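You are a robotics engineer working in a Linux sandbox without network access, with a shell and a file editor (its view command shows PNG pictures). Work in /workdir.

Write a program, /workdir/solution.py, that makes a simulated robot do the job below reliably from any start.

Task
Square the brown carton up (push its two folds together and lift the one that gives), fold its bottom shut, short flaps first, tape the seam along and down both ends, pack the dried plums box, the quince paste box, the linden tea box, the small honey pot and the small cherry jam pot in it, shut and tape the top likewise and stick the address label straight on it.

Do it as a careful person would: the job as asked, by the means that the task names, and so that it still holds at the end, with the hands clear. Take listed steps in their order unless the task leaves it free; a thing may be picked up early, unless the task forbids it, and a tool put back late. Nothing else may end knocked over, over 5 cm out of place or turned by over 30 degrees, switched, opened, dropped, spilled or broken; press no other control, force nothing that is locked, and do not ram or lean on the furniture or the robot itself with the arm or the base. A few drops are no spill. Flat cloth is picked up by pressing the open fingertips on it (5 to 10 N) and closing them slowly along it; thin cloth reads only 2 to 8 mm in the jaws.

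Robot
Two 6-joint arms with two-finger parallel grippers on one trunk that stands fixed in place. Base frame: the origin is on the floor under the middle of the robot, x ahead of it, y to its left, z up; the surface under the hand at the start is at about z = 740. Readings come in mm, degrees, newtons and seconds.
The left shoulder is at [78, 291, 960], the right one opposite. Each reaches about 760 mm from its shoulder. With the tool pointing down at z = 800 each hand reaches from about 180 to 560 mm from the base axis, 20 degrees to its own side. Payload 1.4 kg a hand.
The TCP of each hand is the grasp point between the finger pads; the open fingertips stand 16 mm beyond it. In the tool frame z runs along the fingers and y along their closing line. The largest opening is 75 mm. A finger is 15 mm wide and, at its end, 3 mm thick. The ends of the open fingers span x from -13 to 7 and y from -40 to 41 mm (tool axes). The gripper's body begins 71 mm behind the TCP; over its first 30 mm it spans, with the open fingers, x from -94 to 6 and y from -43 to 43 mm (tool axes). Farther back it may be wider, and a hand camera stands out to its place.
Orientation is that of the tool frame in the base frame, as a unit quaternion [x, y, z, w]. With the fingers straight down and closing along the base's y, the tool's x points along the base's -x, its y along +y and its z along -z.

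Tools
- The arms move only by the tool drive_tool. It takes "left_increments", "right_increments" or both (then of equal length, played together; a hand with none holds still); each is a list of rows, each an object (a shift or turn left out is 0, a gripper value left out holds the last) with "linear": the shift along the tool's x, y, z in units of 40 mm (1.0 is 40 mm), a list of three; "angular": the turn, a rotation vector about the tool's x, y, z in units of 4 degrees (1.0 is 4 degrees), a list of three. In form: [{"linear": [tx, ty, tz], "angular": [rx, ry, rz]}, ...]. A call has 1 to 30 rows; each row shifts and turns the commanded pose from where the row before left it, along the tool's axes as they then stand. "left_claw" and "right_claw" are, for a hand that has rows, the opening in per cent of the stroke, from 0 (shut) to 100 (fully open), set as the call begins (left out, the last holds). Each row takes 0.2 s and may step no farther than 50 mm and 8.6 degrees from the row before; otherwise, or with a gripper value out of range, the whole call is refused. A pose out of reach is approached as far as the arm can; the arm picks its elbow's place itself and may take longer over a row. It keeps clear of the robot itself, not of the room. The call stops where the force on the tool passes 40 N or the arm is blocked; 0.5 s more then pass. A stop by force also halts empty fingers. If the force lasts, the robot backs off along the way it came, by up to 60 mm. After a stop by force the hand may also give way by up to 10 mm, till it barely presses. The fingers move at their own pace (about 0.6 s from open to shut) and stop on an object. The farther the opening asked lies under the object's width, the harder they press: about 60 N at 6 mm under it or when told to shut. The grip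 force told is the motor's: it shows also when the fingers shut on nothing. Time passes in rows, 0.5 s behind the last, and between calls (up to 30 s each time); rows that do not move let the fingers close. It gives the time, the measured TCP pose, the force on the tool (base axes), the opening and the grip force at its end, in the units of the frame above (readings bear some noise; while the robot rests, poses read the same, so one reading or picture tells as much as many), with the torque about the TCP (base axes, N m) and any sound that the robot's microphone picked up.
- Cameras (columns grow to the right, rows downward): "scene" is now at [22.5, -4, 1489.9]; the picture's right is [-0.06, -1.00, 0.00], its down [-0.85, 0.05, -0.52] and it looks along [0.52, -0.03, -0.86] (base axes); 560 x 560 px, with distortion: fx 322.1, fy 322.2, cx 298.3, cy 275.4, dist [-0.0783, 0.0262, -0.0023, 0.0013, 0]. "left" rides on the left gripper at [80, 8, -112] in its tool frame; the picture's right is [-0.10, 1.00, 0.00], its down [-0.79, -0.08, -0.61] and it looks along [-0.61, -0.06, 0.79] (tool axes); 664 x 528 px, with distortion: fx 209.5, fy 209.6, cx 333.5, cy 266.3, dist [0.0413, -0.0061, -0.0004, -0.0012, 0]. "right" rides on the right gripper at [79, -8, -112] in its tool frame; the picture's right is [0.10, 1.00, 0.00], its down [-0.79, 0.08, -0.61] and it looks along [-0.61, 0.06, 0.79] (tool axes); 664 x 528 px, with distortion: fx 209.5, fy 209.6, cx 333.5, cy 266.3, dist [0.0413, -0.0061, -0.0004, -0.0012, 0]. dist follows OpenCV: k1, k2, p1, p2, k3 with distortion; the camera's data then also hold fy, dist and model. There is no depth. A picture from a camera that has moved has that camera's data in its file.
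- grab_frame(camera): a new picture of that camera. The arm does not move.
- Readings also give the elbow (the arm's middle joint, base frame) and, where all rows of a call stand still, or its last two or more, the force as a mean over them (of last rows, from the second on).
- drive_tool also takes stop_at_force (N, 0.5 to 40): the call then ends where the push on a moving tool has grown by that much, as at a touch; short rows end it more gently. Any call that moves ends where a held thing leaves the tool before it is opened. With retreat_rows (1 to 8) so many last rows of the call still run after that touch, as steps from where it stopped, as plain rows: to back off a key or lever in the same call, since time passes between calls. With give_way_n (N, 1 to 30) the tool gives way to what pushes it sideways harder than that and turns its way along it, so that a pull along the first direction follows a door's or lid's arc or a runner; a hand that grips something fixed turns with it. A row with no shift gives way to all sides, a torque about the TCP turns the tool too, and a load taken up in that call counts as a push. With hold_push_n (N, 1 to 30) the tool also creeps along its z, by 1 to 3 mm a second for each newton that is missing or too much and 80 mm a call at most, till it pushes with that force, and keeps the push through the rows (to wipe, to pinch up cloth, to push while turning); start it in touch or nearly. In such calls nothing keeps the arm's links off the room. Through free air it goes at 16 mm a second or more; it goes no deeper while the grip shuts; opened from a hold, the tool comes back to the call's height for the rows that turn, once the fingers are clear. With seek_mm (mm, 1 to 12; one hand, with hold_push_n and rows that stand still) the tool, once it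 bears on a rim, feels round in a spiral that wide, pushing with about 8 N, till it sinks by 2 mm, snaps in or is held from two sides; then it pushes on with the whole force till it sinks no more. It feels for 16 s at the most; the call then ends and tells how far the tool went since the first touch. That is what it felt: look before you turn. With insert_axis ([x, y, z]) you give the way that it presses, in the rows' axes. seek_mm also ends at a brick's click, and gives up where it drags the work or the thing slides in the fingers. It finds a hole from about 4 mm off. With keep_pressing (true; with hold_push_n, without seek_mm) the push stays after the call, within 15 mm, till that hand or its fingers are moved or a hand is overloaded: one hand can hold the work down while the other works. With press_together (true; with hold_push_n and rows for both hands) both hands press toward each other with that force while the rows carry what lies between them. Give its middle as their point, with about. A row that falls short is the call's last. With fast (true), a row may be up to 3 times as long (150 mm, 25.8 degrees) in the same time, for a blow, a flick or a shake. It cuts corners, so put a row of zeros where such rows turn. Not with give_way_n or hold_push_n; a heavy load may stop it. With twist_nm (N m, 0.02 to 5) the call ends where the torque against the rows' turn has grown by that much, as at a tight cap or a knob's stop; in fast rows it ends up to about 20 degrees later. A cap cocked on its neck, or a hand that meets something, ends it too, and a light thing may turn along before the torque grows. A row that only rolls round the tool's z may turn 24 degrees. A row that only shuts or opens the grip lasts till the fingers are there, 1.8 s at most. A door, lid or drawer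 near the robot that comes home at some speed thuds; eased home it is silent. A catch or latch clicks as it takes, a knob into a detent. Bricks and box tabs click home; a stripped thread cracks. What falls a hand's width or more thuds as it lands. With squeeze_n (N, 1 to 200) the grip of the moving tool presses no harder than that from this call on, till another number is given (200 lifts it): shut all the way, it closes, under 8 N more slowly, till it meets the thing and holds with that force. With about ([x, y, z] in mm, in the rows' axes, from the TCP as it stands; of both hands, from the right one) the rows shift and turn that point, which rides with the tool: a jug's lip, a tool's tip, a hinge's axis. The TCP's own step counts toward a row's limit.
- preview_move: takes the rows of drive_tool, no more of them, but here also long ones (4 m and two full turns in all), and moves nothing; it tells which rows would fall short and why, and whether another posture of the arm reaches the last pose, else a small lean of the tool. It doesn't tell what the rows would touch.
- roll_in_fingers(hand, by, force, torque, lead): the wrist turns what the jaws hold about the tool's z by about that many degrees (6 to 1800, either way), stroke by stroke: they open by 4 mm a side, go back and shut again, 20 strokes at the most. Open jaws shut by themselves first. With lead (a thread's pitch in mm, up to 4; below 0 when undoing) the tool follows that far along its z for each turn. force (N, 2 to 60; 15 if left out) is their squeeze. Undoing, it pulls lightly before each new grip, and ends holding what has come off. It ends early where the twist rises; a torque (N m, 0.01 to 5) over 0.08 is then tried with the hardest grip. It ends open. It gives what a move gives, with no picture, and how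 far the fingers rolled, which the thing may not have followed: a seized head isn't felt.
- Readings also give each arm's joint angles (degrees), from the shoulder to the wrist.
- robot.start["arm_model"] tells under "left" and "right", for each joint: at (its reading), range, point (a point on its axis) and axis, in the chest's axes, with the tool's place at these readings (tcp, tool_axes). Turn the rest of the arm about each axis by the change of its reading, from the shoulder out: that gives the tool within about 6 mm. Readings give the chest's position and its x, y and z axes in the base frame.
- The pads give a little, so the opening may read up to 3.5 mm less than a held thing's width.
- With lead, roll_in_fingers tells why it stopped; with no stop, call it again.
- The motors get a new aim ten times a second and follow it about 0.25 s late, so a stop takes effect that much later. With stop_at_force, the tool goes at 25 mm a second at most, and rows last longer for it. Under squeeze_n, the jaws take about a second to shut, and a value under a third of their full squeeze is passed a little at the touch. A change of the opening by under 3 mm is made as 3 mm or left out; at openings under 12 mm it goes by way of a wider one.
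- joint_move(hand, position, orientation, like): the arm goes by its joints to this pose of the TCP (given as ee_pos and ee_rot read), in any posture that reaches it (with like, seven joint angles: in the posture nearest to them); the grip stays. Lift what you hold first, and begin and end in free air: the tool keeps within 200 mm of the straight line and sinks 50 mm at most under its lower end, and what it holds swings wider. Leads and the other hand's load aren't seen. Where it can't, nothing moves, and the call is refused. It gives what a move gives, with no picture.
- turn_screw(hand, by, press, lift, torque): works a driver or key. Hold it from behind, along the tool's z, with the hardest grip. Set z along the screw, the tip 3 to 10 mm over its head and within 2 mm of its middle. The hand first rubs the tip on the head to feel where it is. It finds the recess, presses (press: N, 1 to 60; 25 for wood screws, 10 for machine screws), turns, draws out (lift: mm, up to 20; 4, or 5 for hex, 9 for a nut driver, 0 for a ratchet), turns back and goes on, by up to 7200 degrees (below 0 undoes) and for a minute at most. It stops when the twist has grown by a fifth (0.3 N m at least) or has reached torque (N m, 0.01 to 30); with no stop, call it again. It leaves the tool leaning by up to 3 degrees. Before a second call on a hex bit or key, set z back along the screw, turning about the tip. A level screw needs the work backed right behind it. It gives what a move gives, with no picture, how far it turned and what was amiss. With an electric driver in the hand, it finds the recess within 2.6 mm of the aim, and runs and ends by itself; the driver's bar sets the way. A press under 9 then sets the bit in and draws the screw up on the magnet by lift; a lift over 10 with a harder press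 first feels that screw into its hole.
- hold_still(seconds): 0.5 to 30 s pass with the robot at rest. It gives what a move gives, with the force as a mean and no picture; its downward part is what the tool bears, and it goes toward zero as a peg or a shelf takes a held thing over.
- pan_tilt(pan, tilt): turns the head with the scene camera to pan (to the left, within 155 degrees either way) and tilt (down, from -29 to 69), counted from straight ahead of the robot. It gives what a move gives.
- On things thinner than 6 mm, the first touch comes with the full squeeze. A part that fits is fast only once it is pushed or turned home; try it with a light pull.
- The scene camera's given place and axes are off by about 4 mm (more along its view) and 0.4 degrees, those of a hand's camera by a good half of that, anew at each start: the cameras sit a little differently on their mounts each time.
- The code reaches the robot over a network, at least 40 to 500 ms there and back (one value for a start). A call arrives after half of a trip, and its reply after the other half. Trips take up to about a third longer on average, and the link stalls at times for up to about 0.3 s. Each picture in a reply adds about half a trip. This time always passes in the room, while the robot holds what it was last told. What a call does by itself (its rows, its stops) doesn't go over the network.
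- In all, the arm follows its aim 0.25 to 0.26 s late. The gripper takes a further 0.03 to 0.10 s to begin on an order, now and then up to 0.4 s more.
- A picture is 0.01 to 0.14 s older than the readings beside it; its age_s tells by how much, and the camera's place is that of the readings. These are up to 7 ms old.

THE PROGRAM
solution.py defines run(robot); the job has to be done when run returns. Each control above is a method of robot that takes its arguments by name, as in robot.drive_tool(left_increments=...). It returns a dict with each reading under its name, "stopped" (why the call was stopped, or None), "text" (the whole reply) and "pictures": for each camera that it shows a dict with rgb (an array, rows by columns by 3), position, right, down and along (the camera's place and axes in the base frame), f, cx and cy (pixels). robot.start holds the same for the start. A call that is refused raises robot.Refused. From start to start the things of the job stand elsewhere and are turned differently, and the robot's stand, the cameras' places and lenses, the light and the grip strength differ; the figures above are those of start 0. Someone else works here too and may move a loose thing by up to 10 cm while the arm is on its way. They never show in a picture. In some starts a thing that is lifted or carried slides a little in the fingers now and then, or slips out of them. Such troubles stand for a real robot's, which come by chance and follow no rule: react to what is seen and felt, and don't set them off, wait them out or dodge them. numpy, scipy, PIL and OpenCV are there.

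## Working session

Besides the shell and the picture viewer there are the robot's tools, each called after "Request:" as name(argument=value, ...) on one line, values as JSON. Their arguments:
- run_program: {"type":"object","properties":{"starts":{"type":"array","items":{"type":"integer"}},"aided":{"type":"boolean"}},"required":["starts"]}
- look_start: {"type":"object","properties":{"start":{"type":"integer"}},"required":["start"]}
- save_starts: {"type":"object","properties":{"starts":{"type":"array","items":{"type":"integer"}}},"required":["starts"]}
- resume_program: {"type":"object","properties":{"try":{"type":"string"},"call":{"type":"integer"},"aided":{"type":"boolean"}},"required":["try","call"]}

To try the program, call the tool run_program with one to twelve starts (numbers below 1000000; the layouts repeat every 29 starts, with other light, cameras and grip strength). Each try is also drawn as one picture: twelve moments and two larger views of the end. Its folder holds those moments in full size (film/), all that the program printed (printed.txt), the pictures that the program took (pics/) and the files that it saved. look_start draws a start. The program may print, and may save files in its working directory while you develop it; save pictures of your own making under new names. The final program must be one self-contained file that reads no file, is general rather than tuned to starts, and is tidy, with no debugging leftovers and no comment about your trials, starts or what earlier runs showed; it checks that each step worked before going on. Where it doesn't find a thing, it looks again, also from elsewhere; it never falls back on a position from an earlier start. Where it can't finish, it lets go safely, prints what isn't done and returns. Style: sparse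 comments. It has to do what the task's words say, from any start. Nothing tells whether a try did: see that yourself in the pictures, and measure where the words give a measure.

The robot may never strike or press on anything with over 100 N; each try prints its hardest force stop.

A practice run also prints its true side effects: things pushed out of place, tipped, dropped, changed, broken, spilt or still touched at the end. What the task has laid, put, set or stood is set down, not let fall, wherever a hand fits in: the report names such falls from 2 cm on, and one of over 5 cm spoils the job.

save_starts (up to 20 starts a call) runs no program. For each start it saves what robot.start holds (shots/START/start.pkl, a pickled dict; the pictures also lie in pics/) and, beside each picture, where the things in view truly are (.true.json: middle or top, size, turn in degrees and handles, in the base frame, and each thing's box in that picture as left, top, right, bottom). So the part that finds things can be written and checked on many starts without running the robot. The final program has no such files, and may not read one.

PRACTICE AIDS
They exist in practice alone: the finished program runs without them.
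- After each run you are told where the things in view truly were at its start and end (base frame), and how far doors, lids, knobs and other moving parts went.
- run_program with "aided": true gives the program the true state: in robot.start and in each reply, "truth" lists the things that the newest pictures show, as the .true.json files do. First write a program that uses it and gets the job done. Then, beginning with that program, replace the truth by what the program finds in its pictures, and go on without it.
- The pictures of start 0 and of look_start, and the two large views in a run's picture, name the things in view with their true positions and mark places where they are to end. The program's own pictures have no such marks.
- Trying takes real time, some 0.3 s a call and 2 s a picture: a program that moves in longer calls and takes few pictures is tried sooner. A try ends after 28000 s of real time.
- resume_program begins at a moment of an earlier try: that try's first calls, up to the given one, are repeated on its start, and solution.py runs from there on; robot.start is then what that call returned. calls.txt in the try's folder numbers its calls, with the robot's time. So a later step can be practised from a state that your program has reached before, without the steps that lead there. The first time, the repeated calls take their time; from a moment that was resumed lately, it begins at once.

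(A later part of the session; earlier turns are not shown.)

```bash
cd /workdir; cat src/b_motion.py
```

```text
from a_core import *


# ---------------------------------------------------------------- moving

class Mover:
    """Both arms, and the blocks that free moves keep clear of."""

    def __init__(self, robot):
        self.robot, self.reply = robot, robot.start
        self.arms = {side: Arm(robot.start, side) for side in SIDES}
        self.left, self.right = self.arms['left'], self.arms['right']
        self.blocks = {'table': [block(frame([650, 0, TABLE - 50]), [800, 2000, 100])]}
        self.dice, self.sounds = np.random.default_rng(0), []

    def take(self, reply):
        self.reply = reply
        self.sounds += [sound for sound in ('rip', 'snap') for row in reply['text'].split('\n') if row.startswith('heard') and sound in row]
        for arm in self.arms.values():
            arm.read(reply)
        return reply

    def wait(self, seconds):
        self.take(self.robot.hold_still(seconds=seconds))

    def other(self, arm):
        return self.right if arm is self.left else self.left

    def self_room(self, arm, q):
        """The robot keeps clear of itself by its readings."""
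        balls = arm.balls(q - arm.offset)
        balls[..., :3] = apply(inverse(arm.base), balls[..., :3])
        body = np.min([box_distance(balls[:, 10:], *b).min(-1) for b in BODY], 0)
        return np.minimum(body - 31, ball_distance(balls[:, LINK_BALLS:], balls[:, :5]) - 15)

    def distance(self, balls, ignore=()):
        return np.min([box_distance(balls, *b).min(-1) for name, blocks in self.blocks.items() if name not in ignore for b in blocks], 0)

    def room(self, arm, q, margin=18):
        """For each row of joint angles, the clearance in mm beyond the margins."""
        balls, other = arm.balls(q), self.other(arm)
        return np.min([self.self_room(arm, q), ball_distance(balls, other.balls(other.aim)) - 35, self.distance(balls) - margin], 0)

    def drive(self, paths, leads=None, rest=2, preview=False, regardless=False, **options):
        """Plays joint paths, one for each arm that moves. With preview, it moves nothing and returns False if the robot objects."""
        length = max(map(len, paths.values())) + rest
        plan = {arm: np.array([padded(paths.get(arm, [arm.aim]), length), padded((leads or {}).get(arm, [arm.lead]), length)]) for arm in self.arms.values()}
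        saved = {arm: dict(vars(arm)) for arm in paths}
        rows, steps = {arm: [arm.sent] for arm in paths}, {arm: arm.rows(*plan[arm]) for arm in paths}
        for i, arm in itertools.product(range(length), paths):
            rows[arm] += padded(steps[arm][i], max(len(s[i]) for s in steps.values()))
        count = len(rows[arm]) - 1
        for i, part in enumerate(np.array_split(np.arange(count), -(-count // 30))):
            call = {arm.side + '_increments': [increment(*rows[arm][k:k + 2]) for k in part] for arm in paths}
            if preview and not i and 'fall short' in self.robot.preview_move(**call)['text']:
                for arm in paths:
                    vars(arm).update(saved[arm])
                return False
            reply = self.take(self.robot.drive_tool(**call, **options))
            if reply['stopped'] or 'out of reach' in reply['text']:
                for arm in plan:
                    arm.reset(None if reply['stopped'] else reached(arm, rows[arm][part[0]:part[-1] + 2], reply['text']) if arm in paths else arm.sent)
                return self.resume(plan, reply['stopped'] or 'an arm fell short of its path', regardless)
        return True

    def resume(self, plan, reason, regardless):
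        """Goes on after a harmless stop. A command that leads the arm by much may count as blocked or out of reach; it then presses less."""
        done = sum(np.abs(path - arm.q).sum(1) for arm, (path, _) in plan.items()).argmin()
        most = max(np.abs(lead[done:]).max() for _, lead in plan.values())
        pressing = most > 2.5 and ('blocked' in reason or 'fell short' in reason)
        if not (pressing or regardless and 'left the tool' in reason):
            raise (FellShort if 'fell short' in reason else Trouble)(reason)
        return self.drive({arm: path[done:] for arm, (path, _) in plan.items()},
                          {arm: lead[done:] * (.75 if pressing else 1) for arm, (_, lead) in plan.items()}, regardless=regardless)

    def anchor(self, arm, q=None):
        """Makes the robot's commanded pose known again, here or close by; for a hand in free air."""
        if q is not None:
            arm.rows([np.clip(q, *(arm.limits + arm.offset[:, None] + [8, -4]).T)], [np.zeros(6)])
        arm.sent = arm.nominal(arm.sent_q)
        spin = Rotation.from_matrix(arm.sent[:3, :3]).as_quat()
        self.take(self.robot.joint_move(hand=arm.side, position=arm.sent[:3, 3].tolist(), orientation=spin.tolist()))
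        arm.anchored = True

    def push(self, *moves, most=MOST_LEAD, **options):
        """Each move is (arm, poses) or (arm, poses, forces that the tool is to exert along them)."""
        paths, leads = {}, {}
        for arm, poses, *forces in moves:
            paths[arm] = arm.solve(poses)
            if paths[arm] is None:
                raise Trouble('the %s hand cannot reach along its path' % arm.side)
            lead = arm.give(paths[arm], np.asarray(forces[0] if forces else np.zeros(3), float))
            leads[arm] = lead * most / np.abs(lead).max(1, keepdims=True, initial=most)
        return self.drive(paths, leads, **options)

    def slide(self, arm, *poses, mm=12, **options):
        return self.push((arm, route([arm.goal, *poses], mm)), **options)

    def roomier(self, arm, pose, highest=60):
        """The nearest pose, from this one back or up, that leaves room for the errors of a free move."""
        behind, above = ways(range(0, 61, 12), range(0, highest + 1, 12))
        poses = lifted(back(pose, behind), above)
        q, reach = arm.joints(poses)
        room = np.minimum(self.room(arm, q), 0) + np.minimum(reach - 6, 0) - 999 * ((reach < 2) | (np.abs(q - q[0]).max(1) > highest / 6 + 20))
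        return poses[(room - (behind + above) / 20).argmax()]

    def travel(self, arm, goal, pace=6):
        """A free move around the known blocks, to joint angles."""
        start = self.roomier(arm, arm.goal, 200)
        if not np.allclose(start, arm.goal):
            with suppress(FellShort):
                self.drive({arm: arm.joints(line(arm.goal, start, 12))[0]}, {arm: [np.zeros(6)]})
        ends = np.minimum(self.room(arm, [arm.aim, goal]), 0)

        def free(a, b):
            path = joint_line(a, b, 2.5)
            near = np.linalg.norm(arm.forward(path)[:, None, :3, 3] - arm.forward([arm.aim, goal])[:, :3, 3], axis=-1)
            return (self.room(arm, path) >= np.minimum(ends - 3 + near / 8, 0).min(-1)).all()

        for stops in itertools.islice(self.detours(arm, goal, free), 16):
            arm.bias = np.zeros(6)
            path = np.vstack([joint_line(a, b, pace) for a, b in zip(stops, stops[1:])])
            if self.drive({arm: path}, {arm: [np.zeros(6)]}, preview=True):
                return arm.anchored or self.anchor(arm)
            if not arm.anchored:
                self.anchor(arm, arm.joints(start)[0])
                return self.travel(arm, goal, pace)
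        raise Trouble('no free way for the %s hand' % arm.side)

    def come(self, arm, pose):
        """To a pose in free air, exactly."""
        near = self.roomier(arm, pose)
        if arm.solve([pose, near]) is None:
            raise Trouble('the %s hand cannot reach a pose' % arm.side)
        self.travel(arm, arm.solve(near))
        self.settle(arm, 3)
        if not np.allclose(near, pose):
            self.slide(arm, pose)
        self.settle(arm, times=2)

    def detours(self, arm, goal, free):
        """Free ways, as lists of postures, the shorter first. Those that swing a load upward come last."""
        def length(stops):
            return np.linalg.norm(np.diff(stops, axis=0) * [1.5, 1.5, 1, .7, .5, .3], axis=1).sum()

        def usable(vias):
            vias = np.clip(vias, *(arm.limits + arm.offset[:, None] + [3, -3]).T)
            return [via for some in np.array_split(vias, len(vias) // 50 + 1) for via in some[self.room(arm, some) > 0]]

        def leg(a, b):
            if (*a, *b) not in known:
                known[(*a, *b)] = free(a, b)
            return known[(*a, *b)]

        start, known = arm.aim, {}
        if free(start, goal):
            yield [start, goal]
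        spread = self.dice.normal(size=(500, 6)) * [14, 18, 20, 22, 15, 20] * self.dice.uniform(.3, 2, (500, 1))
        behind, above = ways((0, 50), (40, 80, 130))
        outs, ins = [usable(arm.joints(lifted(back(arm.forward(end), behind), above))[0]) for end in (start, goal)]
        every = outs + ins + usable(start + (goal - start) * self.dice.uniform(size=(500, 1)) + spread + [0, -10, -8, 0, 0, 0])
        for steepest in (-.3, .2, 1) if arm.thing else (1,):
            vias = sorted((via for via in every if arm.forward(via)[2, 2] <= steepest), key=lambda via: length([start, via, goal]))
            routes = sorted([[start, via, goal] for via in vias] + [[start, a, b, goal] for a in outs for b in ins], key=length)
            yield from (stops for stops in routes if all(map(leg, stops, stops[1:])))
            pairs = itertools.product([via for via in vias if leg(start, via)][:20], [via for via in vias if leg(via, goal)][:20])
            yield from ([start, a, b, goal] for a, b in pairs if leg(a, b))

    def grip(self, arm, mm, **options):
        self.take(self.robot.drive_tool(**{arm.side + '_increments': [{}], arm.side + '_claw': mm / .75}, **options))
        for each in self.arms.values() if self.reply['stopped'] else ():
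            each.reset()
        arm.anchored &= 'out of reach' not in self.reply['text']
        arm.asked, before = mm, mm
        for _ in range(6):
            if abs(arm.width - before) < .4:
                break
            before = arm.width
            self.wait(.5)
        return arm.width

    def settle(self, arm, mm=1.5, times=4):
        """Takes out what friction and sag have left of the error, in free air."""
        least, most = arm.bias - MOST_BIAS / 2, arm.bias + MOST_BIAS / 2
        for _ in range(times):
            error = arm.aim - arm.q
            if np.linalg.norm(gap(arm.pose, arm.goal) * [1, 1, 1, 1.5, 1.5, 1.5]) < mm:
                return
            off = np.abs(error) > .12
            turned = off & (arm.rub * error < 0)
            arm.bias = np.clip(arm.bias + error * (off & ~turned) * .9, least, most)
            arm.rub = np.where(off, np.sign(error), arm.rub)
            self.drive({arm: [arm.aim]}, rest=1)


def reached(arm, poses, text):
    """The commanded pose after a call that has ended at a row that fell short."""
    for side, row, mm in sorted(re.findall(r'(\w+) hand out of reach.*?row (\d+).*?short by ([\d.]+) mm', text), key=lambda found: found[0] != arm.side):
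        a, b = poses[int(row) - 1:int(row) + 1]
        return nudge(b, gap(b, a) * min(1, float(mm) / (np.linalg.norm(gap(a, b)[:3]) + 1e-6)) * (side == arm.side))
    return poses[-1]


def padded(rows, count):
    return list(rows) + [rows[-1]] * (count - len(rows))


def joint_line(a, b, degrees):
    return np.linspace(a, b, int(np.abs((b - a) * [1.3, 1.3, 1, .8, .8, .6]).max() / degrees) + 2)[1:]
```

```bash
cd /workdir; cat src/i_taping.py
```

```text
from h_folding import *


# ---------------------------------------------------------------- taping and turning over

ROLLER, ROLLER_RADIUS, HUB = np.array([206., -33, 29]), 12, drum(100, 26, 36.5, 53, 54)
TOP_START = ROLLER_RADIUS * np.pi / 2      # distances along the roller's way, from the first edge
TOP_END = TOP_START + 2 * OUTSIDE[0]
LAST_WALL, TAIL = TOP_END + TOP_START, 47
CORNER_WIDTH, TURNING_HEIGHT, SQUEEZE = 62, TABLE + 198, 10


def tape_way(distance):
    """The roller's axis and the way that it presses, in the carton's frame."""
    normal = turn(Y, np.interp(distance, [0, TOP_START, TOP_END, LAST_WALL], [0, 90, 90, 180])) @ X
    along = np.interp(distance, [TOP_START, TOP_END], [-OUTSIDE[0], OUTSIDE[0]])
    return xyz(along, 0, OUTSIDE[2] + np.minimum(distance, 0) - np.maximum(distance - LAST_WALL, 0)) - normal * ROLLER_RADIUS, normal


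def gun_at(box, distance, tilt, out=0.):
    axis, normal = tape_way(distance)
    return box @ tip_at(axis - normal * np.expand_dims(out, -1), np.c_[-Z, -X, Y] @ turn(Z, -tilt), ROLLER)


def roofs():
    """The open fingers astride the seam."""
    along, lean, flip = ways((60, 48, 72, 82), (28, 20, 34), (180, 0))
    return tip_at(xyz(along, 0, OUTSIDE[2]), turn(Y, lean) @ DOWN @ turn(Z, flip)), np.abs(along - 60) * .15 + (lean > 28) * 3 + (flip == 0) * 8


def roofing(box, hold, heights):
    return frame(np.multiply.outer(heights, Z + box[:3, 0] * .22)) @ hold


def cornering(corner, way, share, out=0.):
    """The open fingers astride an upright edge; the hand dips toward the table before the carton is turned and after."""
    yaw, skew, flip, before, after = way
    inward = unit([-corner[0], -corner[1], 0])
    axes = turn(Z, yaw) @ pointing(inward, np.cross(Z, inward)) @ turn(Z, skew)
    middle = (OUTSIDE - np.abs(axes[..., 1]) * CORNER_WIDTH / 2) * [*corner, 0]
    return tip_at(middle, axes @ turn(Y, before * (1 - share) - after * share) @ turn(Z, flip), xyz(-1, 0, 14 + out))


def tumbling(box, goal, share, height):
    """The carton on its way to goal, turned over about a diagonal."""
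    start, diagonal = spot(box), OUTSIDE * [1, -1, 0]
    step = spot(goal) - start - [0, 0, 2 * heading(diagonal)]
    step[2] = wrap(step[2], 180)
    return stand(*np.moveaxis(start + np.multiply.outer(share, step), -1, 0), height) @ frame(axes=turn(diagonal, 180 * np.asarray(share)))


class Taper(Folder):
    taped = False

    def gun_site(self, needs, ignore=()):
        """A place for the gun, out of the carton's way."""
        gun, places = self.gun, ways(range(170, 640, 15), range(-670, -300, 15), range(-180, 180, 10)).T
        corners = np.vstack([apply(pose, HULL * half) for pose, half in gun.body])
        inmost = (stand(*places.T)[:, 1] @ np.c_[corners, np.ones(len(corners))].T).max(1)
        middles = (stand(*places.T) @ np.r_[gun.middle, 1])[:, :2]
        crowding = sum(np.linalg.norm(middles - thing.pose[:2, 3], axis=1) < 150 for thing in self.goods if thing.name in ignore)
        return self.free_site(gun, places, np.interp(inmost, [-480, -400, -200], [0, 60, 660]) + crowding * 15, needs, ignore)

    def carry_gun(self, goal):
        """To the goal, or to a place on the way if no one grasp will do for both."""
        gun, (tools, cost) = self.gun, grasps(self.gun)
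        room, way = self.plan_taking(gun, [gun.pose, goal], tools, cost)
        grasp = tools[way] if room > 1 else self.choose_grasp(gun, tools, cost)
        if room <= 1:
            room, way = self.plan_taking(gun, goal, tools, cost)
            enough(room, 'set the tape gun down')
            goal = self.gun_site([grasp, tools[way]])
        self.take_up(gun, grasp)
        self.put_down(self.right, goal)

    def plan_taping(self, box):
        first, last = ways((5, 10, 15), (-62, -56, -68))
        keys = ((-TAIL, first, 24), (-TAIL, first, 0), (TOP_START / 2, first, 8), (125, first, 0), (190, (first + last) / 2, 0),
                (TOP_END - 9, last, 0), (LAST_WALL, last, 4), (LAST_WALL + TAIL, last, 0), (LAST_WALL + TAIL, last, 28))
        poses, held = [gun_at(box, *key) @ TAPING_GRASP for key in keys], dict(thing=self.gun, grasp=TAPING_GRASP, width=22)
        room, way = self.pick(self.right, [(pose, solid(box)) for pose in poses], np.abs(first - 5) * .1 + np.abs(last + 62) * .4, **held)
        taking = self.balls_at(self.right, back(self.gun.set_aside @ TAPING_GRASP, np.array([0, STAND_OFF])), width=56)
        room = min(room, box_distance(taking, *solid(box, 65)[0]).min() - 3)
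        if room < 0:
            return room, None, None, None
        right = self.balls_at(self.right, np.array(poses)[:, way], **held)
        holds, cost = roofs()
        stages = [(roofing(box, box @ holds, 72), []), (box @ holds, [*solid(box), right[1], right[3]])]
        spare, roof = self.pick(self.left, stages, cost, width=75, press=20)
        axes = ATTITUDES[ATTITUDES[:, 2, 2] < -.45]
        rests = np.concatenate([tip_at(apply(box, [along, -52, OUTSIDE[2]]), axes) for along in (10, -40, 55, 92)])
        stages = [(lifted(rests, 25), [right[5]]), (rests, [*solid(box), *right[5:8]])]
        more, rest = self.pick(self.left, stages, rests[:, 2, 2] * 4 + 4, press=12)
        return min(room, spare, more), (first[way], last[way]), box @ holds[roof], rests[rest]

    def inspect_gun(self):
        """Measures with the hand's camera how the gun sits in the fingers."""
        def seat(values):
            return nudge(frame(TAPING_GRASP[:3, 3]), values) @ frame(-TAPING_GRASP[:3, 3])

        with self.right.as_if(load=NO_LOAD):
            view, gun = self.look('right'), self.right.pose @ inverse(TAPING_GRASP)
        fits = [fit([view], lambda v: moved(gun @ seat(v), HUB), [x, 0, 0, 0, pitch, 0], [6, 1.5, 3, 1.5, 6, 1.5], 'red', (24, 16, 10, 6, 4, 3), step=3)
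                for x, pitch in ((0, 0), (12, 0), (0, 10), (0, -10))]
        values, share = next((found for found in fits if found[1] > .6), fits[0])
        if share > .6:
            self.right.hold(self.gun, inverse(seat(values)) @ TAPING_GRASP)
        if share <= .6 or (np.abs(values) > [18, 5, 10, 5, 10, 5]).any():
            raise Trouble('the tape gun has slipped in the fingers')

    def roller(self, box):
        return apply(inverse(box) @ self.right.pose @ inverse(self.right.grasp), ROLLER)

    def felt(self, box, distance, flex):
        """The carton's frame by where the pressed roller rests."""
        axis, normal = tape_way(distance)
        return box @ frame(normal * ((self.roller(box) - axis) @ normal - flex))

    def roll(self, box, distances, tilts, forces, outs=0., step=3):
        """A few rows at a time, steering the roller back to its way."""
        arm, (distances, tilts, forces, outs) = self.right, np.broadcast_arrays(np.atleast_1d(distances), tilts, forces, outs)
        (axes, normals), poses = tape_way(distances), gun_at(box, distances, tilts, outs) @ arm.grasp
        ways = normals @ box[:3, :3].T
        loads = wrench(poses, apply(box, axes), ways * forces[:, None])
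        for first in range(0, len(poses), step):
            last = min(first + step, len(poses)) - 1
            self.push((arm, poses[first:last + 1], loads[first:last + 1]), rest=0)
            arm.correct(apply(inverse(arm.grasp), ROLLER), ways[last] if forces[last] else None)
            if (self.roller(box) - axes[last]) @ normals[last] > 14:
                raise Trouble('the roller has left the carton')

    def round_edge(self, box, first, last, tilt):
        """Through the air, as a pressed roller would shoot over the edge."""
        self.roll(box, first, tilt, [1.5, 0], [0, 2], step=2)
        self.roll(box, np.linspace(first, last, 10)[1:], tilt, 0, [4, 6, 6, 6, 6, 6, 5, 4, 3])
        self.roll(box, last, tilt, [0, 0, 1, 2.5, 4], [3, 1, 0, 0, 0], step=1)

    def lay_tape(self, tilts, roof, rest):
        """One strip up a wall, along the seam and down the other wall; whether each stretch was heard to run off unbroken."""
        def stretch(*way, **options):
            before = len(self.sounds)
            self.roll(box, *way, **options)
            heard.append('rip' in self.sounds[before:])

        box, left, right, (first, last), heard = self.box, self.left, self.right, tilts, []
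        self.grip(left, 75)
        self.come(left, roofing(box, roof, 72))
        heights = np.arange(70, -1, -5)
        self.push((left, roofing(box, roof, heights), np.outer(np.interp(heights, [0, 45, 55], [20, 4, 0]), -Z)))
        if not -24 < gap(roof, left.pose)[2] < 12:
            raise Trouble('the flaps do not go down')
        self.note(box, dict.fromkeys(FLAPS, 90))
        self.seen.update(dict.fromkeys(SHORT_FLAPS, 90))
        self.come(right, gun_at(box, -TAIL, first, 24) @ right.grasp)
        self.inspect_gun()
        self.slide(right, gun_at(box, -TAIL, first, 14) @ right.grasp, mm=6)
        self.settle(right)
        self.roll(box, -TAIL, first, [0, 0, 0, 1, 2.5, 4, 4, 4], [9, 4, 0, 0, 0, 0, 0, 0], step=2)
        box, self.sounds = self.felt(box, -TAIL, 3), []
        stretch(np.linspace(3 - TAIL, -10, 12), first, 4)
        self.round_edge(box, -10, TOP_START + 11, first)
        stretch(np.arange(TOP_START + 16, 125, 5), first, 6, step=4)
        self.lean_on(left, 16, 0)
        self.slide(left, lifted(left.goal, 40))
        self.park(left)
        distances = np.linspace(125, TOP_END - 9, 24)
        stretch(distances, np.interp(distances, [130, TOP_END - 9], tilts), 6, step=4)
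        self.roll(box, TOP_END - 9, last, [3, 1], step=2)
        box = self.felt(box, TOP_END - 9, 1)
        self.grip(left, 0)
        self.come(left, lifted(rest, 25))
        self.slide(left, rest, mm=5)
        self.lean_on(left, 0, 12)
        self.round_edge(box, TOP_END - 9, LAST_WALL + 15, last)
        stretch(np.linspace(LAST_WALL + 18, LAST_WALL + TAIL, 10), last, 4, step=2)
        whole = all(heard) and 'snap' not in self.sounds
        self.roll(box, LAST_WALL + TAIL, last, [3, 2, 1, 0], step=2)
        self.roll(box, LAST_WALL + TAIL, last, 0, np.arange(4, 30, 5))
        self.lean_on(left, 12, 0)
        self.slide(left, lifted(rest, 40))
        self.park(left)
        return whole

    def tape_up(self, wish):
        gun = self.gun
        self.see_box()
        cover = self.tape_cover()
        self.sealed = cover > .4
        if self.taped and cover > .9:
            return True
        if not self.sealed:
            self.note(self.box, {flap: min(self.angles[flap], 52) for flap in LONG_FLAPS})
        plan = self.ready(self.plan_taping, wish)
        if not self.creased:
            return self.crease()
        self.see(gun)
        if self.plan_taking(gun, gun.pose, TAPING_GRASP)[0] < 1:
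            gun.set_aside = self.gun_site([self.choose_grasp(gun, *grasps(gun)), TAPING_GRASP])
            return self.carry_gun(gun.set_aside)
        self.take_up(gun, TAPING_GRASP)
        self.inspect_gun()
        self.taped = self.lay_tape(*plan)
        self.put_down(self.right, gun.set_aside)

    def plan_turning(self, box, goal):
        turns = ways((-20, -10, 0, 10, 20), (-20, -10, 0, 10, 20), (0, 180), (0, 10, 20, 30, 40), (10, 20, 30, 40))
        cost = np.abs(turns[:2]).sum(0) * .15 + turns[3:].sum(0) * .03
        keys = [(0, ON_FLAPS, 45), (0, ON_FLAPS, 0), *[(share, TURNING_HEIGHT, 0) for share in np.linspace(0, 1, 7)], (1, ON_FLAPS, 0), (1, ON_BOTTOM, 0), (1, ON_BOTTOM, 45)]
        room, picked = ROOMY, []
        for arm, corner in (self.left, (1, -1)), (self.right, (-1, 1)):
            stages = [(pose @ cornering(corner, turns, share, out), moved(pose, [cuboid(-OUTSIDE - Z * FLAP, OUTSIDE)]))
                      for share, height, out in keys for pose in [tumbling(box, goal, share, height)]]
            spare, way = self.pick(arm, stages, cost, excuse=24, width=CORNER_WIDTH)
            room = min(room, spare)
            picked.append((arm, corner, turns[:, way]))
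            if room < 0:
                break
        return room, picked

    def turn_over(self):
        """Between the open fingers of both hands, which hold two opposite edges."""
        self.see_box()
        if not self.sealed:
            return True
        ahead = [15, 0, 62]
        room, goal = self.site(self.gauge(FOOT, ['carton'], 10), *around([420, -15, 68], (90, 150, 30)),
                               lambda pose: self.plan_turning(stand(*spot(pose) + ahead, ON_FLAPS), pose)[0])
        enough(room, 'turn the carton over')
        picked, = self.ready(lambda box: self.plan_turning(box, goal), spot(goal) + ahead, (90, 90, 24))
        box = self.box

        def both(shares, heights, outs, forces):
            shares, heights, outs, forces = np.broadcast_arrays(np.atleast_1d(shares), heights, outs, forces)
            poses = tumbling(box, goal, shares, heights)
            self.push(*[(arm, poses @ cornering(corner, way, shares, outs), poses[:, :3, :3] @ unit(OUTSIDE * [*corner, 0]) * -forces[:, None])
                        for arm, corner, way in picked], regardless=True)
            apart, meant = (np.linalg.norm(gap(*pair)[:3]) for pair in ((self.left.pose, self.right.pose), (self.left.goal, self.right.goal)))
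            if apart < meant - 22:
                raise Trouble('the carton has slipped from the hands')

        for arm, corner, way in picked:
            self.grip(arm, CORNER_WIDTH)
            self.come(arm, box @ cornering(corner, way, 0, 45))
        both(0, ON_FLAPS, np.linspace(38, 0, 7), 0)
        both(0, ON_FLAPS, 0, np.linspace(0, SQUEEZE, 5)[1:])
        both(0, np.linspace(ON_FLAPS, TURNING_HEIGHT, 9)[1:], 0, SQUEEZE)
        both(np.linspace(0, .5, 19)[1:], TURNING_HEIGHT, 0, SQUEEZE)
        self.sealed, self.taped, self.seen = False, False, dict.fromkeys(FLAPS, 0.)
        self.note(lifted(goal, ON_BOTTOM - TABLE), self.seen)
        both(np.linspace(.5, 1, 19)[1:], TURNING_HEIGHT, 0, SQUEEZE)
        both(1, np.linspace(TURNING_HEIGHT, ON_BOTTOM - 3, 16)[1:], 0, SQUEEZE)
        both(1, ON_BOTTOM, 0, np.linspace(SQUEEZE, 0, 5)[1:])
        both(1, ON_BOTTOM, np.linspace(5, 45, 6), 0)
```

```bash
cd /workdir; cat src/h_folding.py; cat src/c_carton.py
```

```text
from g_hands import *


# ---------------------------------------------------------------- squaring, standing up and folding

HANGING = 68      # how steeply the carton hangs from a flap
CREASE_TIME = 10      # seconds that a crease is held so that it sets
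STROKE = np.array([0, 30, 60, 90, 115, 135])
LONG_FOLD, LONG_REST = 76, 43


def stopping(base, tilt, angle, out=0., up=0.):
    """The left hand at the fold that stays on the table."""
    place = xyz(0, 113 + out, up + np.interp(angle, [60, 115], [-2, 0]))
    return base @ tip_at(place, turn(X, -np.interp(angle, [60, 120], [30, 58])) @ DOWN @ turn(Y, tilt), xyz(np.sign(tilt) * -5, 0, 15))


def lifting(base, angle, out=0., up=0.):
    """The right hand at the fold that gives."""
    axes = turn(X, np.interp(angle, [30, 90], [6, -18])) @ turn(Y, -np.interp(angle, [10, 70], [0, 20])) @ DOWN
    place = xyz(0, -110 - out, 6 + up) + turn(X, -angle) @ -Y * 150
    return base @ tip_at(place, axes, xyz(0, 6, np.interp(angle, [2, 60], [3, 5])))


def overfolding(base, angle, out=0.):
    """The right hand on the short wall, pushing the carton past square so that it springs back to square."""
    place = np.array([0, -110, 2]) + turn(X, -angle) @ [0, -128, -2 - out]
    return base @ tip_at(place, turn(X, np.interp(angle, [90, 110, 150], [18, 35, 25])) @ turn(Y, -20) @ DOWN, Z * 15)


def squeezing(base, angle):
    """The right hand's force, along the diagonal so that the carton does not tip."""
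    diagonal = 220 * Y - turn(X, -angle) @ -Y * 150
    size = np.interp(angle, [8, 17, 30, 45, 60, 90], [22, 15, 8.5, 5.5, 4.2, 3.2]) / np.linalg.norm(diagonal, axis=-1)
    return (diagonal * size[..., None] + xyz(0, 0, -np.interp(angle, [20, 60, 90], [0, 1.2, 6]))) @ base[:3, :3].T


def raising(base, goal, share):
    """The upper bottom flap's frame as the carton is swung up (share 0 to 1), set on an edge and tipped upright at goal (1 to 2)."""
    tilt, bend = np.interp(share, [0, 1, 2], [0, HANGING, 90]), np.interp(share, [0, .35, 1, 2], [22, 11, 9, -10])
    start, end = spot(base), spot(goal) - [0, 0, 90]
    end[2] = start[2] + wrap(end[2] - start[2])
    edge = np.array([HALF[2] + FLAP, 0, -OUTSIDE[1]])
    end[:2] += level(end[2])[:2] * (-(turn(Y, HANGING) @ edge)[0] - OUTSIDE[1])
    x, y, yaw = np.moveaxis(start + np.multiply.outer(np.minimum(share, 1), end - start), -1, 0)
    tipping = (turn(Y, np.minimum(tilt, HANGING)) @ edge)[..., 0]
    lift = np.interp(share, [0, .3, .8, 1, 2], [0, 14, 14, -2, 0])
    return stand(x, y, yaw) @ frame(xyz(tipping, 0, lift), turn(Y, tilt)) @ frame([-HALF[2], 0, HALF[1]] - edge, turn(Y, bend))


def raising_pinches():
    along, slant, flip, hinge = ways((-20, 0, 20), range(-40, 41, 10), (0, 180), (26, 34, 42))
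    return frame(xyz(-hinge, along, 0), turn(Z, slant) @ pointing(X, -Z) @ turn(Z, flip)), np.abs(slant) * .08 + np.abs(along) * .03 + hinge * .15


def bars(place, yaws, tilt=0):
    """The closed hand's slanted edge laid level about a place, with its tip toward one of the yaws."""
    sway, yaw = ways(range(-40, 41, 5), yaws)
    axes = turn(Y, 12 * np.abs(np.sin(np.radians(sway))) - tilt) @ turn(X, sway) @ turn(Y, -37.5) @ DOWN @ turn(Z, 180)
    return frame(place, turn(Z, yaw)) @ tip_at(X * 54, axes, [-8, 0, 14])


class Folder(Hands):
    creased = False

    def plan_squaring(self, base):
        angles, tilts = (2, 30, 60, 90), np.array([0, -12, -24, 12])
        left = [(stopping(base, tilts, *key), []) for key in ((2, 6, 40), (2,), (128,), (110, 12, 4), (110, 22, 45))]
        right = [(lifting(base, 2, 12, 40), [])] + [(lifting(base, a), []) for a in angles] + [(overfolding(base, a), []) for a in (90, 128)]
        room, way = self.pick(self.left, left, np.abs(tilts) * .3)
        room = min(room, self.pick(self.right, right)[0])
        return min(room, self.plan_raising(base, base @ stand(-20, 0, 90, 0), [0, .5])[0] + 2) if room > 0 else room, tilts[way]

    def lay_out(self):
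        """Slides the flat carton to where both hands can work on it, and gives the left hand's tilt there."""
        leeway = self.gauge(FLAT_FOOT, ['carton'], 70)
        for least in 8, 5, 3, 2, 2, -999:
            flat, (room, tilt) = self.base @ inverse(LOWER_WALL), self.plan_squaring(self.base)
            fit = min(room, leeway(spot(flat))[0] + 20) - 99 * (abs(spot(flat)[2]) > 20)
            if fit >= least or self.opening > 50 or self.opening > 8 and room > 1:
                break
            better, goal = self.site(leeway, *around([450, -70, 0], (150, 150, 12)), lambda pose: self.plan_squaring(pose @ LOWER_WALL)[0])
            if better < max(fit + 2, 0):
                break
            pairs = [[(x, y, 0), (-x, -y, 0)] for x, y in ((0, 150), (85, 125), (-85, 125), (105, 70), (-105, 70), (105, 0))]
            places, above = self.way(self.gauge(FLAT_FOOT, ['carton'], 110), flat, goal), 25 + 150 * np.sin(np.radians(self.opening))
            self.base = self.drag([self.left, self.right], places, TABLE + 9, pairs, pull=2.5, above=above) @ LOWER_WALL
            self.see_tube()
        enough(room, 'square the carton up')
        return tilt

    def square_up(self):
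        self.see_tube()
        if self.opening > 84:
            return True
        tilt = self.lay_out()
        base, start, left, right, down = self.base, self.opening, self.left, self.right, -Z * 4
        stop, lift = partial(stopping, base, tilt), partial(lifting, base)

        def both(angles, poses, forces, share=1.):
            self.push((left, stop(angles), down - forces * [share, share, 0]), (right, poses, forces), most=30, rest=0)

        for arm, place, out, up in (left, stop, 6, 9), (right, lift, 12, 2):
            self.grip(arm, 0)
            self.come(arm, place(start, out, 40))
            self.slide(arm, place(start, out, up), mm=8)
            self.settle(arm, times=2)
        self.push((left, stop(start, 6, np.array([6, 3, 1, 0, 0, 0])), np.outer([0, 0, 0, .4, .7, 1], down)))
        closing = np.linspace(1, 0, 6)[1:]
        self.push((left, stop(start, closing * 6), down), (right, lift(start, closing * 12)))
        angles = np.full(10, start)
        both(angles, lift(angles), np.outer(np.linspace(.1, 1, 10), squeezing(base, start)))
        angles = np.r_[3:11, 11:31:1.5, 32:91:2]
        angles = angles[angles >= start]
        both(angles, lift(angles), squeezing(base, angles))
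        poses = line(right.goal, overfolding(base, 90), 5, 4)
        both(np.full(len(poses), 90), poses, np.tile(base[:3, 1] * 3.3, (len(poses), 1)))
        angles = np.arange(92, 129, 2)
        forces = (turn(X, -angles) @ xyz(0, np.interp(angles, [92, 128], [0, 2.5]), np.interp(angles, [90, 175], [3.3, 5.5]))[..., None])[..., 0]
        both(angles, overfolding(base, angles), forces @ base[:3, :3].T, .7)
        self.wait(CREASE_TIME)
        self.opening, angles = 92, np.arange(126, 79, -3)
        self.push((left, stop(np.maximum(angles, 110), np.linspace(0, 12, len(angles)), 4)), (right, overfolding(base, angles, 3)))
        self.blocks['carton'] = tube(base, self.opening)
        self.push(*[(arm, line(arm.goal, frame(base[:3, 1] * out + Z * 40) @ arm.goal)) for arm, out in ((left, 10), (right, -30))])

    def plan_raising(self, base, goal, shares=(0, .35, .7, 1, 2)):
        grips, cost = raising_pinches()
        stages = [(raising(base, goal, share) @ grips, []) for share in shares]
        lying = [(pose, half + [8, 0, 0]) for pose, half in tube(base, 90)]
        stages = [(back(stages[0][0], mm), lying) for mm in (75, 0)] + stages[1:] + [(back(stages[-1][0], 60), [])]
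        options = [(*self.pick(arm, stages, cost, width=70), arm) for arm in (self.right, self.left)]
        room, way, arm = max(options, key=lambda option: option[0])
        return room, arm, grips[way]

    def stand_up(self):
        if self.box is not None:
            try:
                self.see_box()
                return True
            except Trouble:
                self.box = None
        self.see_tube()
        if self.opening < 78:
            return self.square_up() and False
        base = self.base @ frame(-Y * HALF[1] * 2 * np.cos(np.radians(self.opening)))
        room, goal = self.site(self.gauge(FOOT, ['carton'], 0), *around([400, -70, 98]), lambda pose: self.plan_raising(base, pose)[0])
        enough(room, 'stand the carton up')
        _, arm, grip = self.plan_raising(base, goal)
        first = raising(base, goal, 0) @ grip
        self.reach(arm, lifted(first, -1), 74, 75)
        self.push((arm, line(arm.goal, first, 1)[:3]), **{arm.side + '_claw': 0})
        if not 1.2 < self.grip(arm, 0) < 7:
            raise Trouble('the fingers have missed the flap')
        self.push((arm, raising(base, goal, np.r_[np.linspace(0, 1, 20)[1:], np.linspace(1, 2, 12)]) @ grip))
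        self.note(lifted(goal, ON_FLAPS - TABLE))
        self.release(arm, 60, 60)

    def swing(self, arm, flap, grip, first, last):
        """Turns a pinched flap, pressing the carton on the table meanwhile."""
        faces = flap_frame(self.box, flap, np.linspace(first, last, int(abs(last - first) / 3) + 2)[1:])
        poses = faces @ grip
        self.push((arm, poses, wrench(poses, faces[:, :3, 3], -Z * 8, faces[:, :3, 0] * 250 * np.sign(last - first))), rest=0)

    def unwind(self, arm, flap, grip, first, last):
        """Back to where the flap will rest, so that it does not throw the carton when it is let go."""
        self.push((arm, flap_frame(self.box, flap, np.linspace(first, last, 8)) @ grip))
        self.release(arm, PINCH_WIDTH, 50)

    def bend_out(self, flap):
        """A flap that leans in would catch the others, or what is packed."""
        def plan(box):
            keys, grips = [(box, angle) for angle in (self.angles[flap], -24, -8)], pinches(self.angles)
            return max([(*self.plan_pinch(arm, flap, keys, grips, np.abs(grips[:, 0, 3]) * .03, 8), arm) for arm in self.arms.values()], key=lambda p: p[0])

        grip, arm = self.ready(plan, [400, -50, 95], wanted=3)
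        self.pinch(arm, flap_frame(self.box, flap, self.angles[flap]) @ grip)
        self.swing(arm, flap, grip, self.angles[flap], -24)
        self.angles[flap] = -7
        self.unwind(arm, flap, grip, -24, -8)
        self.see_box()

    def plan_short(self, box):
        plans = []
        for arm, flap in zip(self.arms.values(), SHORT_FLAPS):
            keys = [(apply(flap_frame(box, flap, angle), [0, 4, 55] if angle else [0, 26, 70]),
                     [*panels(box, {**self.angles, **dict.fromkeys(SHORT_FLAPS, angle)}), screen(box[:3, 3], box[:3, 0])]) for angle in STROKE]
            plans.append(self.stroke(arm, keys))
            if plans[-1][0] < 0:
                break
        return min(room for room, _ in plans) + 3, [axes for _, axes in plans]

    def fold_short(self):
        """Both short flaps at once and well past flat, as they spring back."""
        self.see_box()
        if min(self.angles[flap] for flap in SHORT_FLAPS) > 55:
            return True
        for flap in LONG_FLAPS:
            if self.seen[flap] > (-3 if self.setbacks else 4.5 - 2.5 * flap[1]):
                self.bend_out(flap)
        axes, = self.ready(self.plan_short, [400, -50, 95])
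        box, deepest = self.box, 135 if self.box[2, 3] == ON_FLAPS else 128

        def both(angles, out, force):
            for arm, flap, own in zip(self.arms.values(), SHORT_FLAPS, axes):
                faces = flap_frame(box, flap, np.array(angles, float))
                places = (faces @ frame(xyz(0, 4 + out, 55)))[..., :3, 3]
                yield arm, tip_at(places, blend(own, STROKE, angles)), -faces[:, :3, 1] * np.reshape(force, (-1, 1))

        first = min(0, *self.angles.values())
        for arm, poses, _ in both([first], 30, 0):
            self.grip(arm, 0)
            self.come(arm, poses[0])
        self.push(*both([first] * 5, np.linspace(24, 0, 5), 0))
        self.note(box, dict.fromkeys(SHORT_FLAPS, 78))
        for angles in np.r_[first:60:3], np.r_[60:deepest:3, [deepest] * 4]:
            self.push(*both(angles, 0, np.interp(angles, [0, 45, deepest - 1, deepest], [.5, 2, 2, 5])), rest=0)
            if max(np.linalg.norm(gap(arm.pose, arm.goal)[:3]) for arm in self.arms.values()) > 42:
                raise Trouble('the short flaps are caught')
        self.push(*both(np.linspace(deepest, 50, 16), 5, 0))
        with suppress(Trouble):
            self.push(*[(arm, line(arm.goal, frame(Z * 50 + box[:3, 0] * SIGN[arm.side] * 30) @ arm.goal)) for arm in self.arms.values()])

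    def plan_long(self, box, flap):
        """The left hand turns the flap by its end; while the other long flap is still up, the right holds the short ones down."""
        grips, flat = end_pinches(), dict.fromkeys(SHORT_FLAPS, 88)
        keys = [(box, angle) for angle in (self.angles[flap], 36, LONG_FOLD, LONG_REST)]
        room, grip = self.plan_pinch(self.left, flap, keys, grips, (grips[:, 2, 3] < 50) * 2., 8, flat)
        if room < 0 or max(self.angles[other] for other in LONG_FLAPS) > 22:
            return room, grip, None
        holds = box @ bars([8, -16 * flap[1], 45], (-10, 0, 10), 8)
        near = [*panels(box, {**self.angles, flap: 30})[6:], *self.balls_at(self.left, flap_frame(box, flap, np.array([0, 36])) @ grip, width=3)]
        spare, hold = self.pick(self.right, [(holds, near), (lifted(holds, 45), near), (frame(Z * 100 - box[:3, 0] * 25) @ holds, near)], excuse=0, press=5)
        return min(room, spare + 2), grip, holds[hold]

    def fold_long(self, flap, wish):
        self.see_box()
        if self.angles[flap] > 22:
            return True
        grip, bar = self.ready(lambda box: self.plan_long(box, flap), wish)
        box, left, right, start = self.box, self.left, self.right, self.angles[flap]
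        self.pinch(left, flap_frame(box, flap, start) @ grip)
        if bar is not None:
            above, heights = frame(Z * 100 - box[:3, 0] * 25) @ bar, np.arange(40, -1, -4)
            self.grip(right, 0)
            self.come(right, above)
            self.slide(right, lifted(bar, 45))
            self.settle(right)
            self.push((right, lifted(bar, heights), np.outer(np.interp(heights, [0, 35], [5, 0]), -Z)))
        self.angles[flap], self.creased = LONG_REST - 6, False
        self.swing(left, flap, grip, start, 36)
        if bar is not None:
            self.slide(right, lifted(bar, 45), above)
            self.park(right)
        self.swing(left, flap, grip, 36, LONG_FOLD)
        self.seen.update(dict.fromkeys(SHORT_FLAPS, 86))
        self.note(box, dict.fromkeys(SHORT_FLAPS, 86))
        self.unwind(left, flap, grip, LONG_FOLD, LONG_REST)

    def crease(self):
        """Presses both long flaps flat once, so that they come to rest close enough for the fingers to span them."""
        holds = np.concatenate([self.box @ bars([x, 0, OUTSIDE[2]], (-100, -90, -80, 80, 90, 100)) for x in (0, -30, 30)])
        stages = [(lifted(holds, 90), []), (holds, moved(self.box, [cuboid(-OUTSIDE, OUTSIDE - Z * 14)]))]
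        room, way, arm = max([(*self.pick(arm, stages, np.arange(len(holds)) * 2 / len(holds), excuse=0, press=12), arm) for arm in self.arms.values()], key=lambda p: p[0])
        self.creased = True
        if room > 2:
            heights = np.arange(80, -1, -4)
            poses, middles = lifted(holds[way], heights), apply(holds[way], [-51, 0, -19]) + np.outer(heights, Z)
            self.grip(arm, 0)
            self.come(arm, lifted(holds[way], 90))
            self.note(self.box, dict.fromkeys(LONG_FLAPS, 48))
            self.push((arm, poses, wrench(poses, middles, np.outer(np.interp(heights, [0, 50, 70], [15, 10, 0]), -Z))), rest=0)
            self.push((arm, poses[::-1], wrench(poses, middles, np.outer(np.interp(heights, [0, 30], [12, 0]), -Z))[::-1]))
from b_motion import *


# ---------------------------------------------------------------- the carton

HALF = np.array([111.7, 76.5, 50.5])      # to the middle of the card; x runs along the seam
FLAP, CARD = 75.5, 3.5
OUTSIDE = HALF + CARD / 2
ON_FLAPS, ON_BOTTOM = TABLE + HALF[2] + FLAP, TABLE + OUTSIDE[2]      # heights of its middle
SHORT_FLAPS, LONG_FLAPS = ((1, 0), (-1, 0)), ((0, 1), (0, -1))
FLAPS = SHORT_FLAPS + LONG_FLAPS
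FOOT = [cuboid([-OUTSIDE[0], -OUTSIDE[1], 0], [OUTSIDE[0], OUTSIDE[1], 100])]


def flat_carton():
    """Seen with the long wall of its lower layer on the left; x runs from its bottom flaps to its top flaps."""
    blocks = []
    for a, b, wall in (([-35, 1.75], [185, 1.75], 50.7), ([-185, 11], [35, 11], 50.7), ([35, 11], [185, 5.5], 47.2), ([-185, 7], [-35, 1.75], 47.2)):
        a, b = np.r_[0, a], np.r_[0, b]
        middle, width = frame((a + b) / 2, np.c_[X, unit(b - a), np.cross(X, unit(b - a))]), np.linalg.norm(b - a)
        blocks.append(block(middle, [2 * wall, width, CARD]))
        blocks += [block(middle @ frame(X * end * (wall + FLAP / 2)), [FLAP, width - 6, CARD]) for end in (-1, 1)]
    return blocks


FLAT, FLAT_FOOT = flat_carton(), [cuboid([-126, -185, 0], [126, 185, 8])]
LOWER_WALL = frame([0, 75, 0])      # in the frame of the flat carton


def tube(base, angle):
    """The carton lying on a long wall, whose middle is at base, and opened by this angle."""
    rise = turn(X, -angle) @ -Y * 2 * HALF[1]
    a, b = np.array([[0, HALF[0], CARD / 2], [0, -HALF[0], CARD / 2]])
    corners = [a, b, b + rise, a + rise]
    return [block(base @ frame((p + q) / 2, np.c_[X, unit(q - p), np.cross(X, unit(q - p))]), [2 * (HALF[2] + FLAP), np.linalg.norm(q - p), CARD])
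            for p, q in zip(corners, corners[1:] + corners[:1])]


def flap_frame(box, flap, angle):
    """At an upper flap's hinge: x along it, y out of the flap's outer face, z toward its free edge."""
    out = np.array([*flap, 0.])
    return box @ frame(out * HALF + Z * (HALF[2] - CARD * abs(flap[0])), np.c_[np.cross(out, Z), out, Z] @ turn(X, angle))


def panels(box, angles):
    """The walls, down to the table, and then the upper flaps as blocks."""
    walls, flaps = [], []
    for flap in FLAPS:
        width, hinge = 2 * HALF[abs(flap[0])], flap_frame(box, flap, 0)
        depth = hinge[2, 3] - TABLE
        walls.append(block(hinge @ frame([0, 0, -depth / 2]), [width + CARD, CARD, depth]))
        flaps.append(block(flap_frame(box, flap, angles[flap]) @ frame([0, 0, FLAP / 2]), [width - 7, CARD, FLAP]))
    return walls + flaps


def solid(box, above=0.):
    """The standing carton as one block, up to so far above its walls."""
    return moved(box, [cuboid([-OUTSIDE[0], -OUTSIDE[1], TABLE - box[2, 3]], OUTSIDE + Z * above)])
```

```bash
cd /workdir; sed -n 150,224p src/d_view.py; grep -n "def " src/e_eyes.py
```

```text
    pixels = pixels + normals * (weights @ shifts[5:-5] / (weights.sum(1) + 1e-9))[:, None]
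    visible = clear[:, int(2 * reach)] & ((places - view.pose[:3, 3]) @ view.pose[:3, 2] > 20)
    found = (top > 8) & visible
    local = np.einsum('nij,nj->ni', np.linalg.inv(stretched(blocks))[owner, :3], np.c_[places, np.ones(len(places))])
    return owner[found], local[found], pixels[found], normals[found], (found & free).sum() / ((visible & free).sum() + 3)


def fit(views, model, guess, spread, tint, reaches=(10, 6, 4, 3, 2), cameras=None, worth=40, near=1.5, **options):
    """Adjusts the values from which model makes blocks (and cameras the views' poses). Also gives the share of the outline that matches."""
    guess = np.array(guess, float)
    values, spread = guess.copy(), np.broadcast_to(spread, guess.shape)

    def errors(values):
        poses = stretched(model(values))
        parts = []
        for view, camera, (owner, local, pixels, normals, _) in zip(views, cameras(values) if cameras else [None] * len(views), edges):
            places = np.einsum('nij,nj->ni', poses[owner, :3, :3], local) + poses[owner, :3, 3]
            parts.append(((view.project(places, camera) - pixels) * normals).sum(1))
        return np.concatenate(parts)

    for reach in reaches:
        edges = [find_edges(view, model(values), tint, reach, **options) for view in views]
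        counts = [len(found[0]) for found in edges]
        trust = np.repeat(np.minimum(1, worth / (np.array(counts) + 1)), counts) / max(.7, reach / 4) ** 2
        error = errors(values)
        slopes = np.transpose([errors(values + step) - error for step in np.diag(spread / 100)]) * 100
        change, pull = np.zeros(len(values)), (values - guess) / spread
        for scale in (.6, .35, .25):
            weighted = slopes.T * trust / (1 + ((error + slopes @ change) / max(.7, reach * scale)) ** 2) ** 2
            change = -np.linalg.solve(weighted @ slopes + np.eye(len(values)), weighted @ error + pull)
        values = values + change * spread
        for view, camera in zip(views, cameras(values) if cameras else ()):
            view.pose = camera
    close = np.mean(np.abs(errors(values)) < near) if sum(counts) else 0
    return values, close * np.mean([found[-1] for found in edges])


def misses(view, blocks, tint):
    """How many points of the contours have no edge in the picture, and how much of the colour near by is unexplained."""
    places, _, out, _, free = outline(blocks, view.pose[:3, 3], 6)
    pixels = view.project(places)
    normals = view.project(places + out) - pixels
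    spots = pixels[:, None] + np.arange(-3, 4)[:, None] * (normals / (np.linalg.norm(normals, axis=1, keepdims=True) + 1e-9))[:, None]
    member, light = view.read(view.tint(tint), spots, 0), view.read(view.colour, spots, 0)[..., 2]
    step = np.abs(light[:, 3:-1] - light[:, 1:-3]).max(1)
    edge = member[:, :2].max(1) * np.where(free, 1 - member[:, -1], np.minimum(step / .25, 1))
    cover = view.cover(blocks)
    strays = view.tint(tint) * (cv2.dilate(cover, np.ones((61, 61))) - cover) + view.tint('table') * cover
    return (1 - edge) @ (view.read(view.clear, spots, 0).min(1) > .9) + (strays * view.clear).sum() / 30


def search(view, blocks, tint, middle, spread, step, yaws, beyond=None):
    """The best (match, x, y, yaw) on a grid for blocks on the table: the colour just inside their outline and not just outside."""
    offsets = np.arange(-spread, spread + 1, step)
    shifts, best = grid(offsets, offsets, 0).reshape(-1, 1, 3), (-1, 0, 0, 0)
    member, other = view.tint(tint), view.tint(beyond) if beyond else 1 - view.tint(tint)
    for yaw in yaws:
        places, _, out, _, free = outline(moved(stand(*middle, yaw), blocks), view.pose[:3, 3], max(6, step))
        inner, outer = (view.project(places[free] + out[free] * side * max(4, step * .8) + shifts) for side in (-1, 1))
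        clear = view.read(view.clear, inner, 0) * view.read(view.clear, outer, 0)
        match = (view.read(member, inner, 0) * view.read(other, outer, 0) * clear).sum(1) / (.8 * clear.sum(1) + .2 * free.sum() + 1)
        best = max(best, (match.max(), *(middle + shifts[match.argmax(), 0, :2]), yaw))
    return best


def patches(view, tint, least, height, region=None):
    """Middles of the colour's patches of at least so many square mm, on the plane at that height; the largest first."""
    mask = ((view.tint(tint) * view.clear > .5) * (1 if region is None else region)).astype(np.uint8)
    found = []
    for contour in cv2.findContours(cv2.morphologyEx(mask, cv2.MORPH_CLOSE, np.ones((3, 3))), cv2.RETR_EXTERNAL, cv2.CHAIN_APPROX_NONE)[0]:
        hull = cv2.convexHull(view.ground(contour, height)[:, :2].astype(np.float32))
        moments = cv2.moments(hull)
        if moments['m00'] > least:
            found.append((moments['m00'], np.array([moments['m10'], moments['m01']]) / moments['m00'], hull[:, 0]))
    return sorted(found, key=lambda patch: -patch[0])
6:def drum(x, y, radius, low, high):
14:    def __init__(self, name, tint, marks, body, yaws, second=None, close=None, weight=.8, middle=(0, 0, 20)):
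21:def packet(name, tint, length, width, height):
27:def pot(name, lid):
32:def all_things():
54:def diverse(postures, start, count):
66:    def __init__(self, robot):
74:    def look(self, camera='scene'):
96:    def seek(self, name, finder, hands=True):
114:    def park(self, *arms):
119:    def outlooks(self, arm, target, near=260, far=400, scatter=(30, 50, 0)):
129:    def find_flat(self, view):
141:    def tabletop(self, view, margin=0):
144:    def find_table(self, view):
158:    def find_leaflet(self, view):
169:    def find_drawings(self, view):
175:    def match(self, view, thing, middle, spread):
177:        def second(pose):
186:    def find(self, view, thing):
202:    def place(self, thing, pose):
206:    def see(self, *things):
214:    def confirm(self, arm, thing):
227:    def locate(self, model, guesses, spread, tint='card'):
229:        def refine(view, values):
234:        def finder(view):
251:    def see_tube(self):
260:    def see_box(self):
262:        def model(values):
269:        def likely(flap):
278:    def tape_cover(self):
288:    def note(self, box, angles=()):
293:    def calibrate(self, views, readings, flat):
298:        def cameras(values):
315:    def survey(self):
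```

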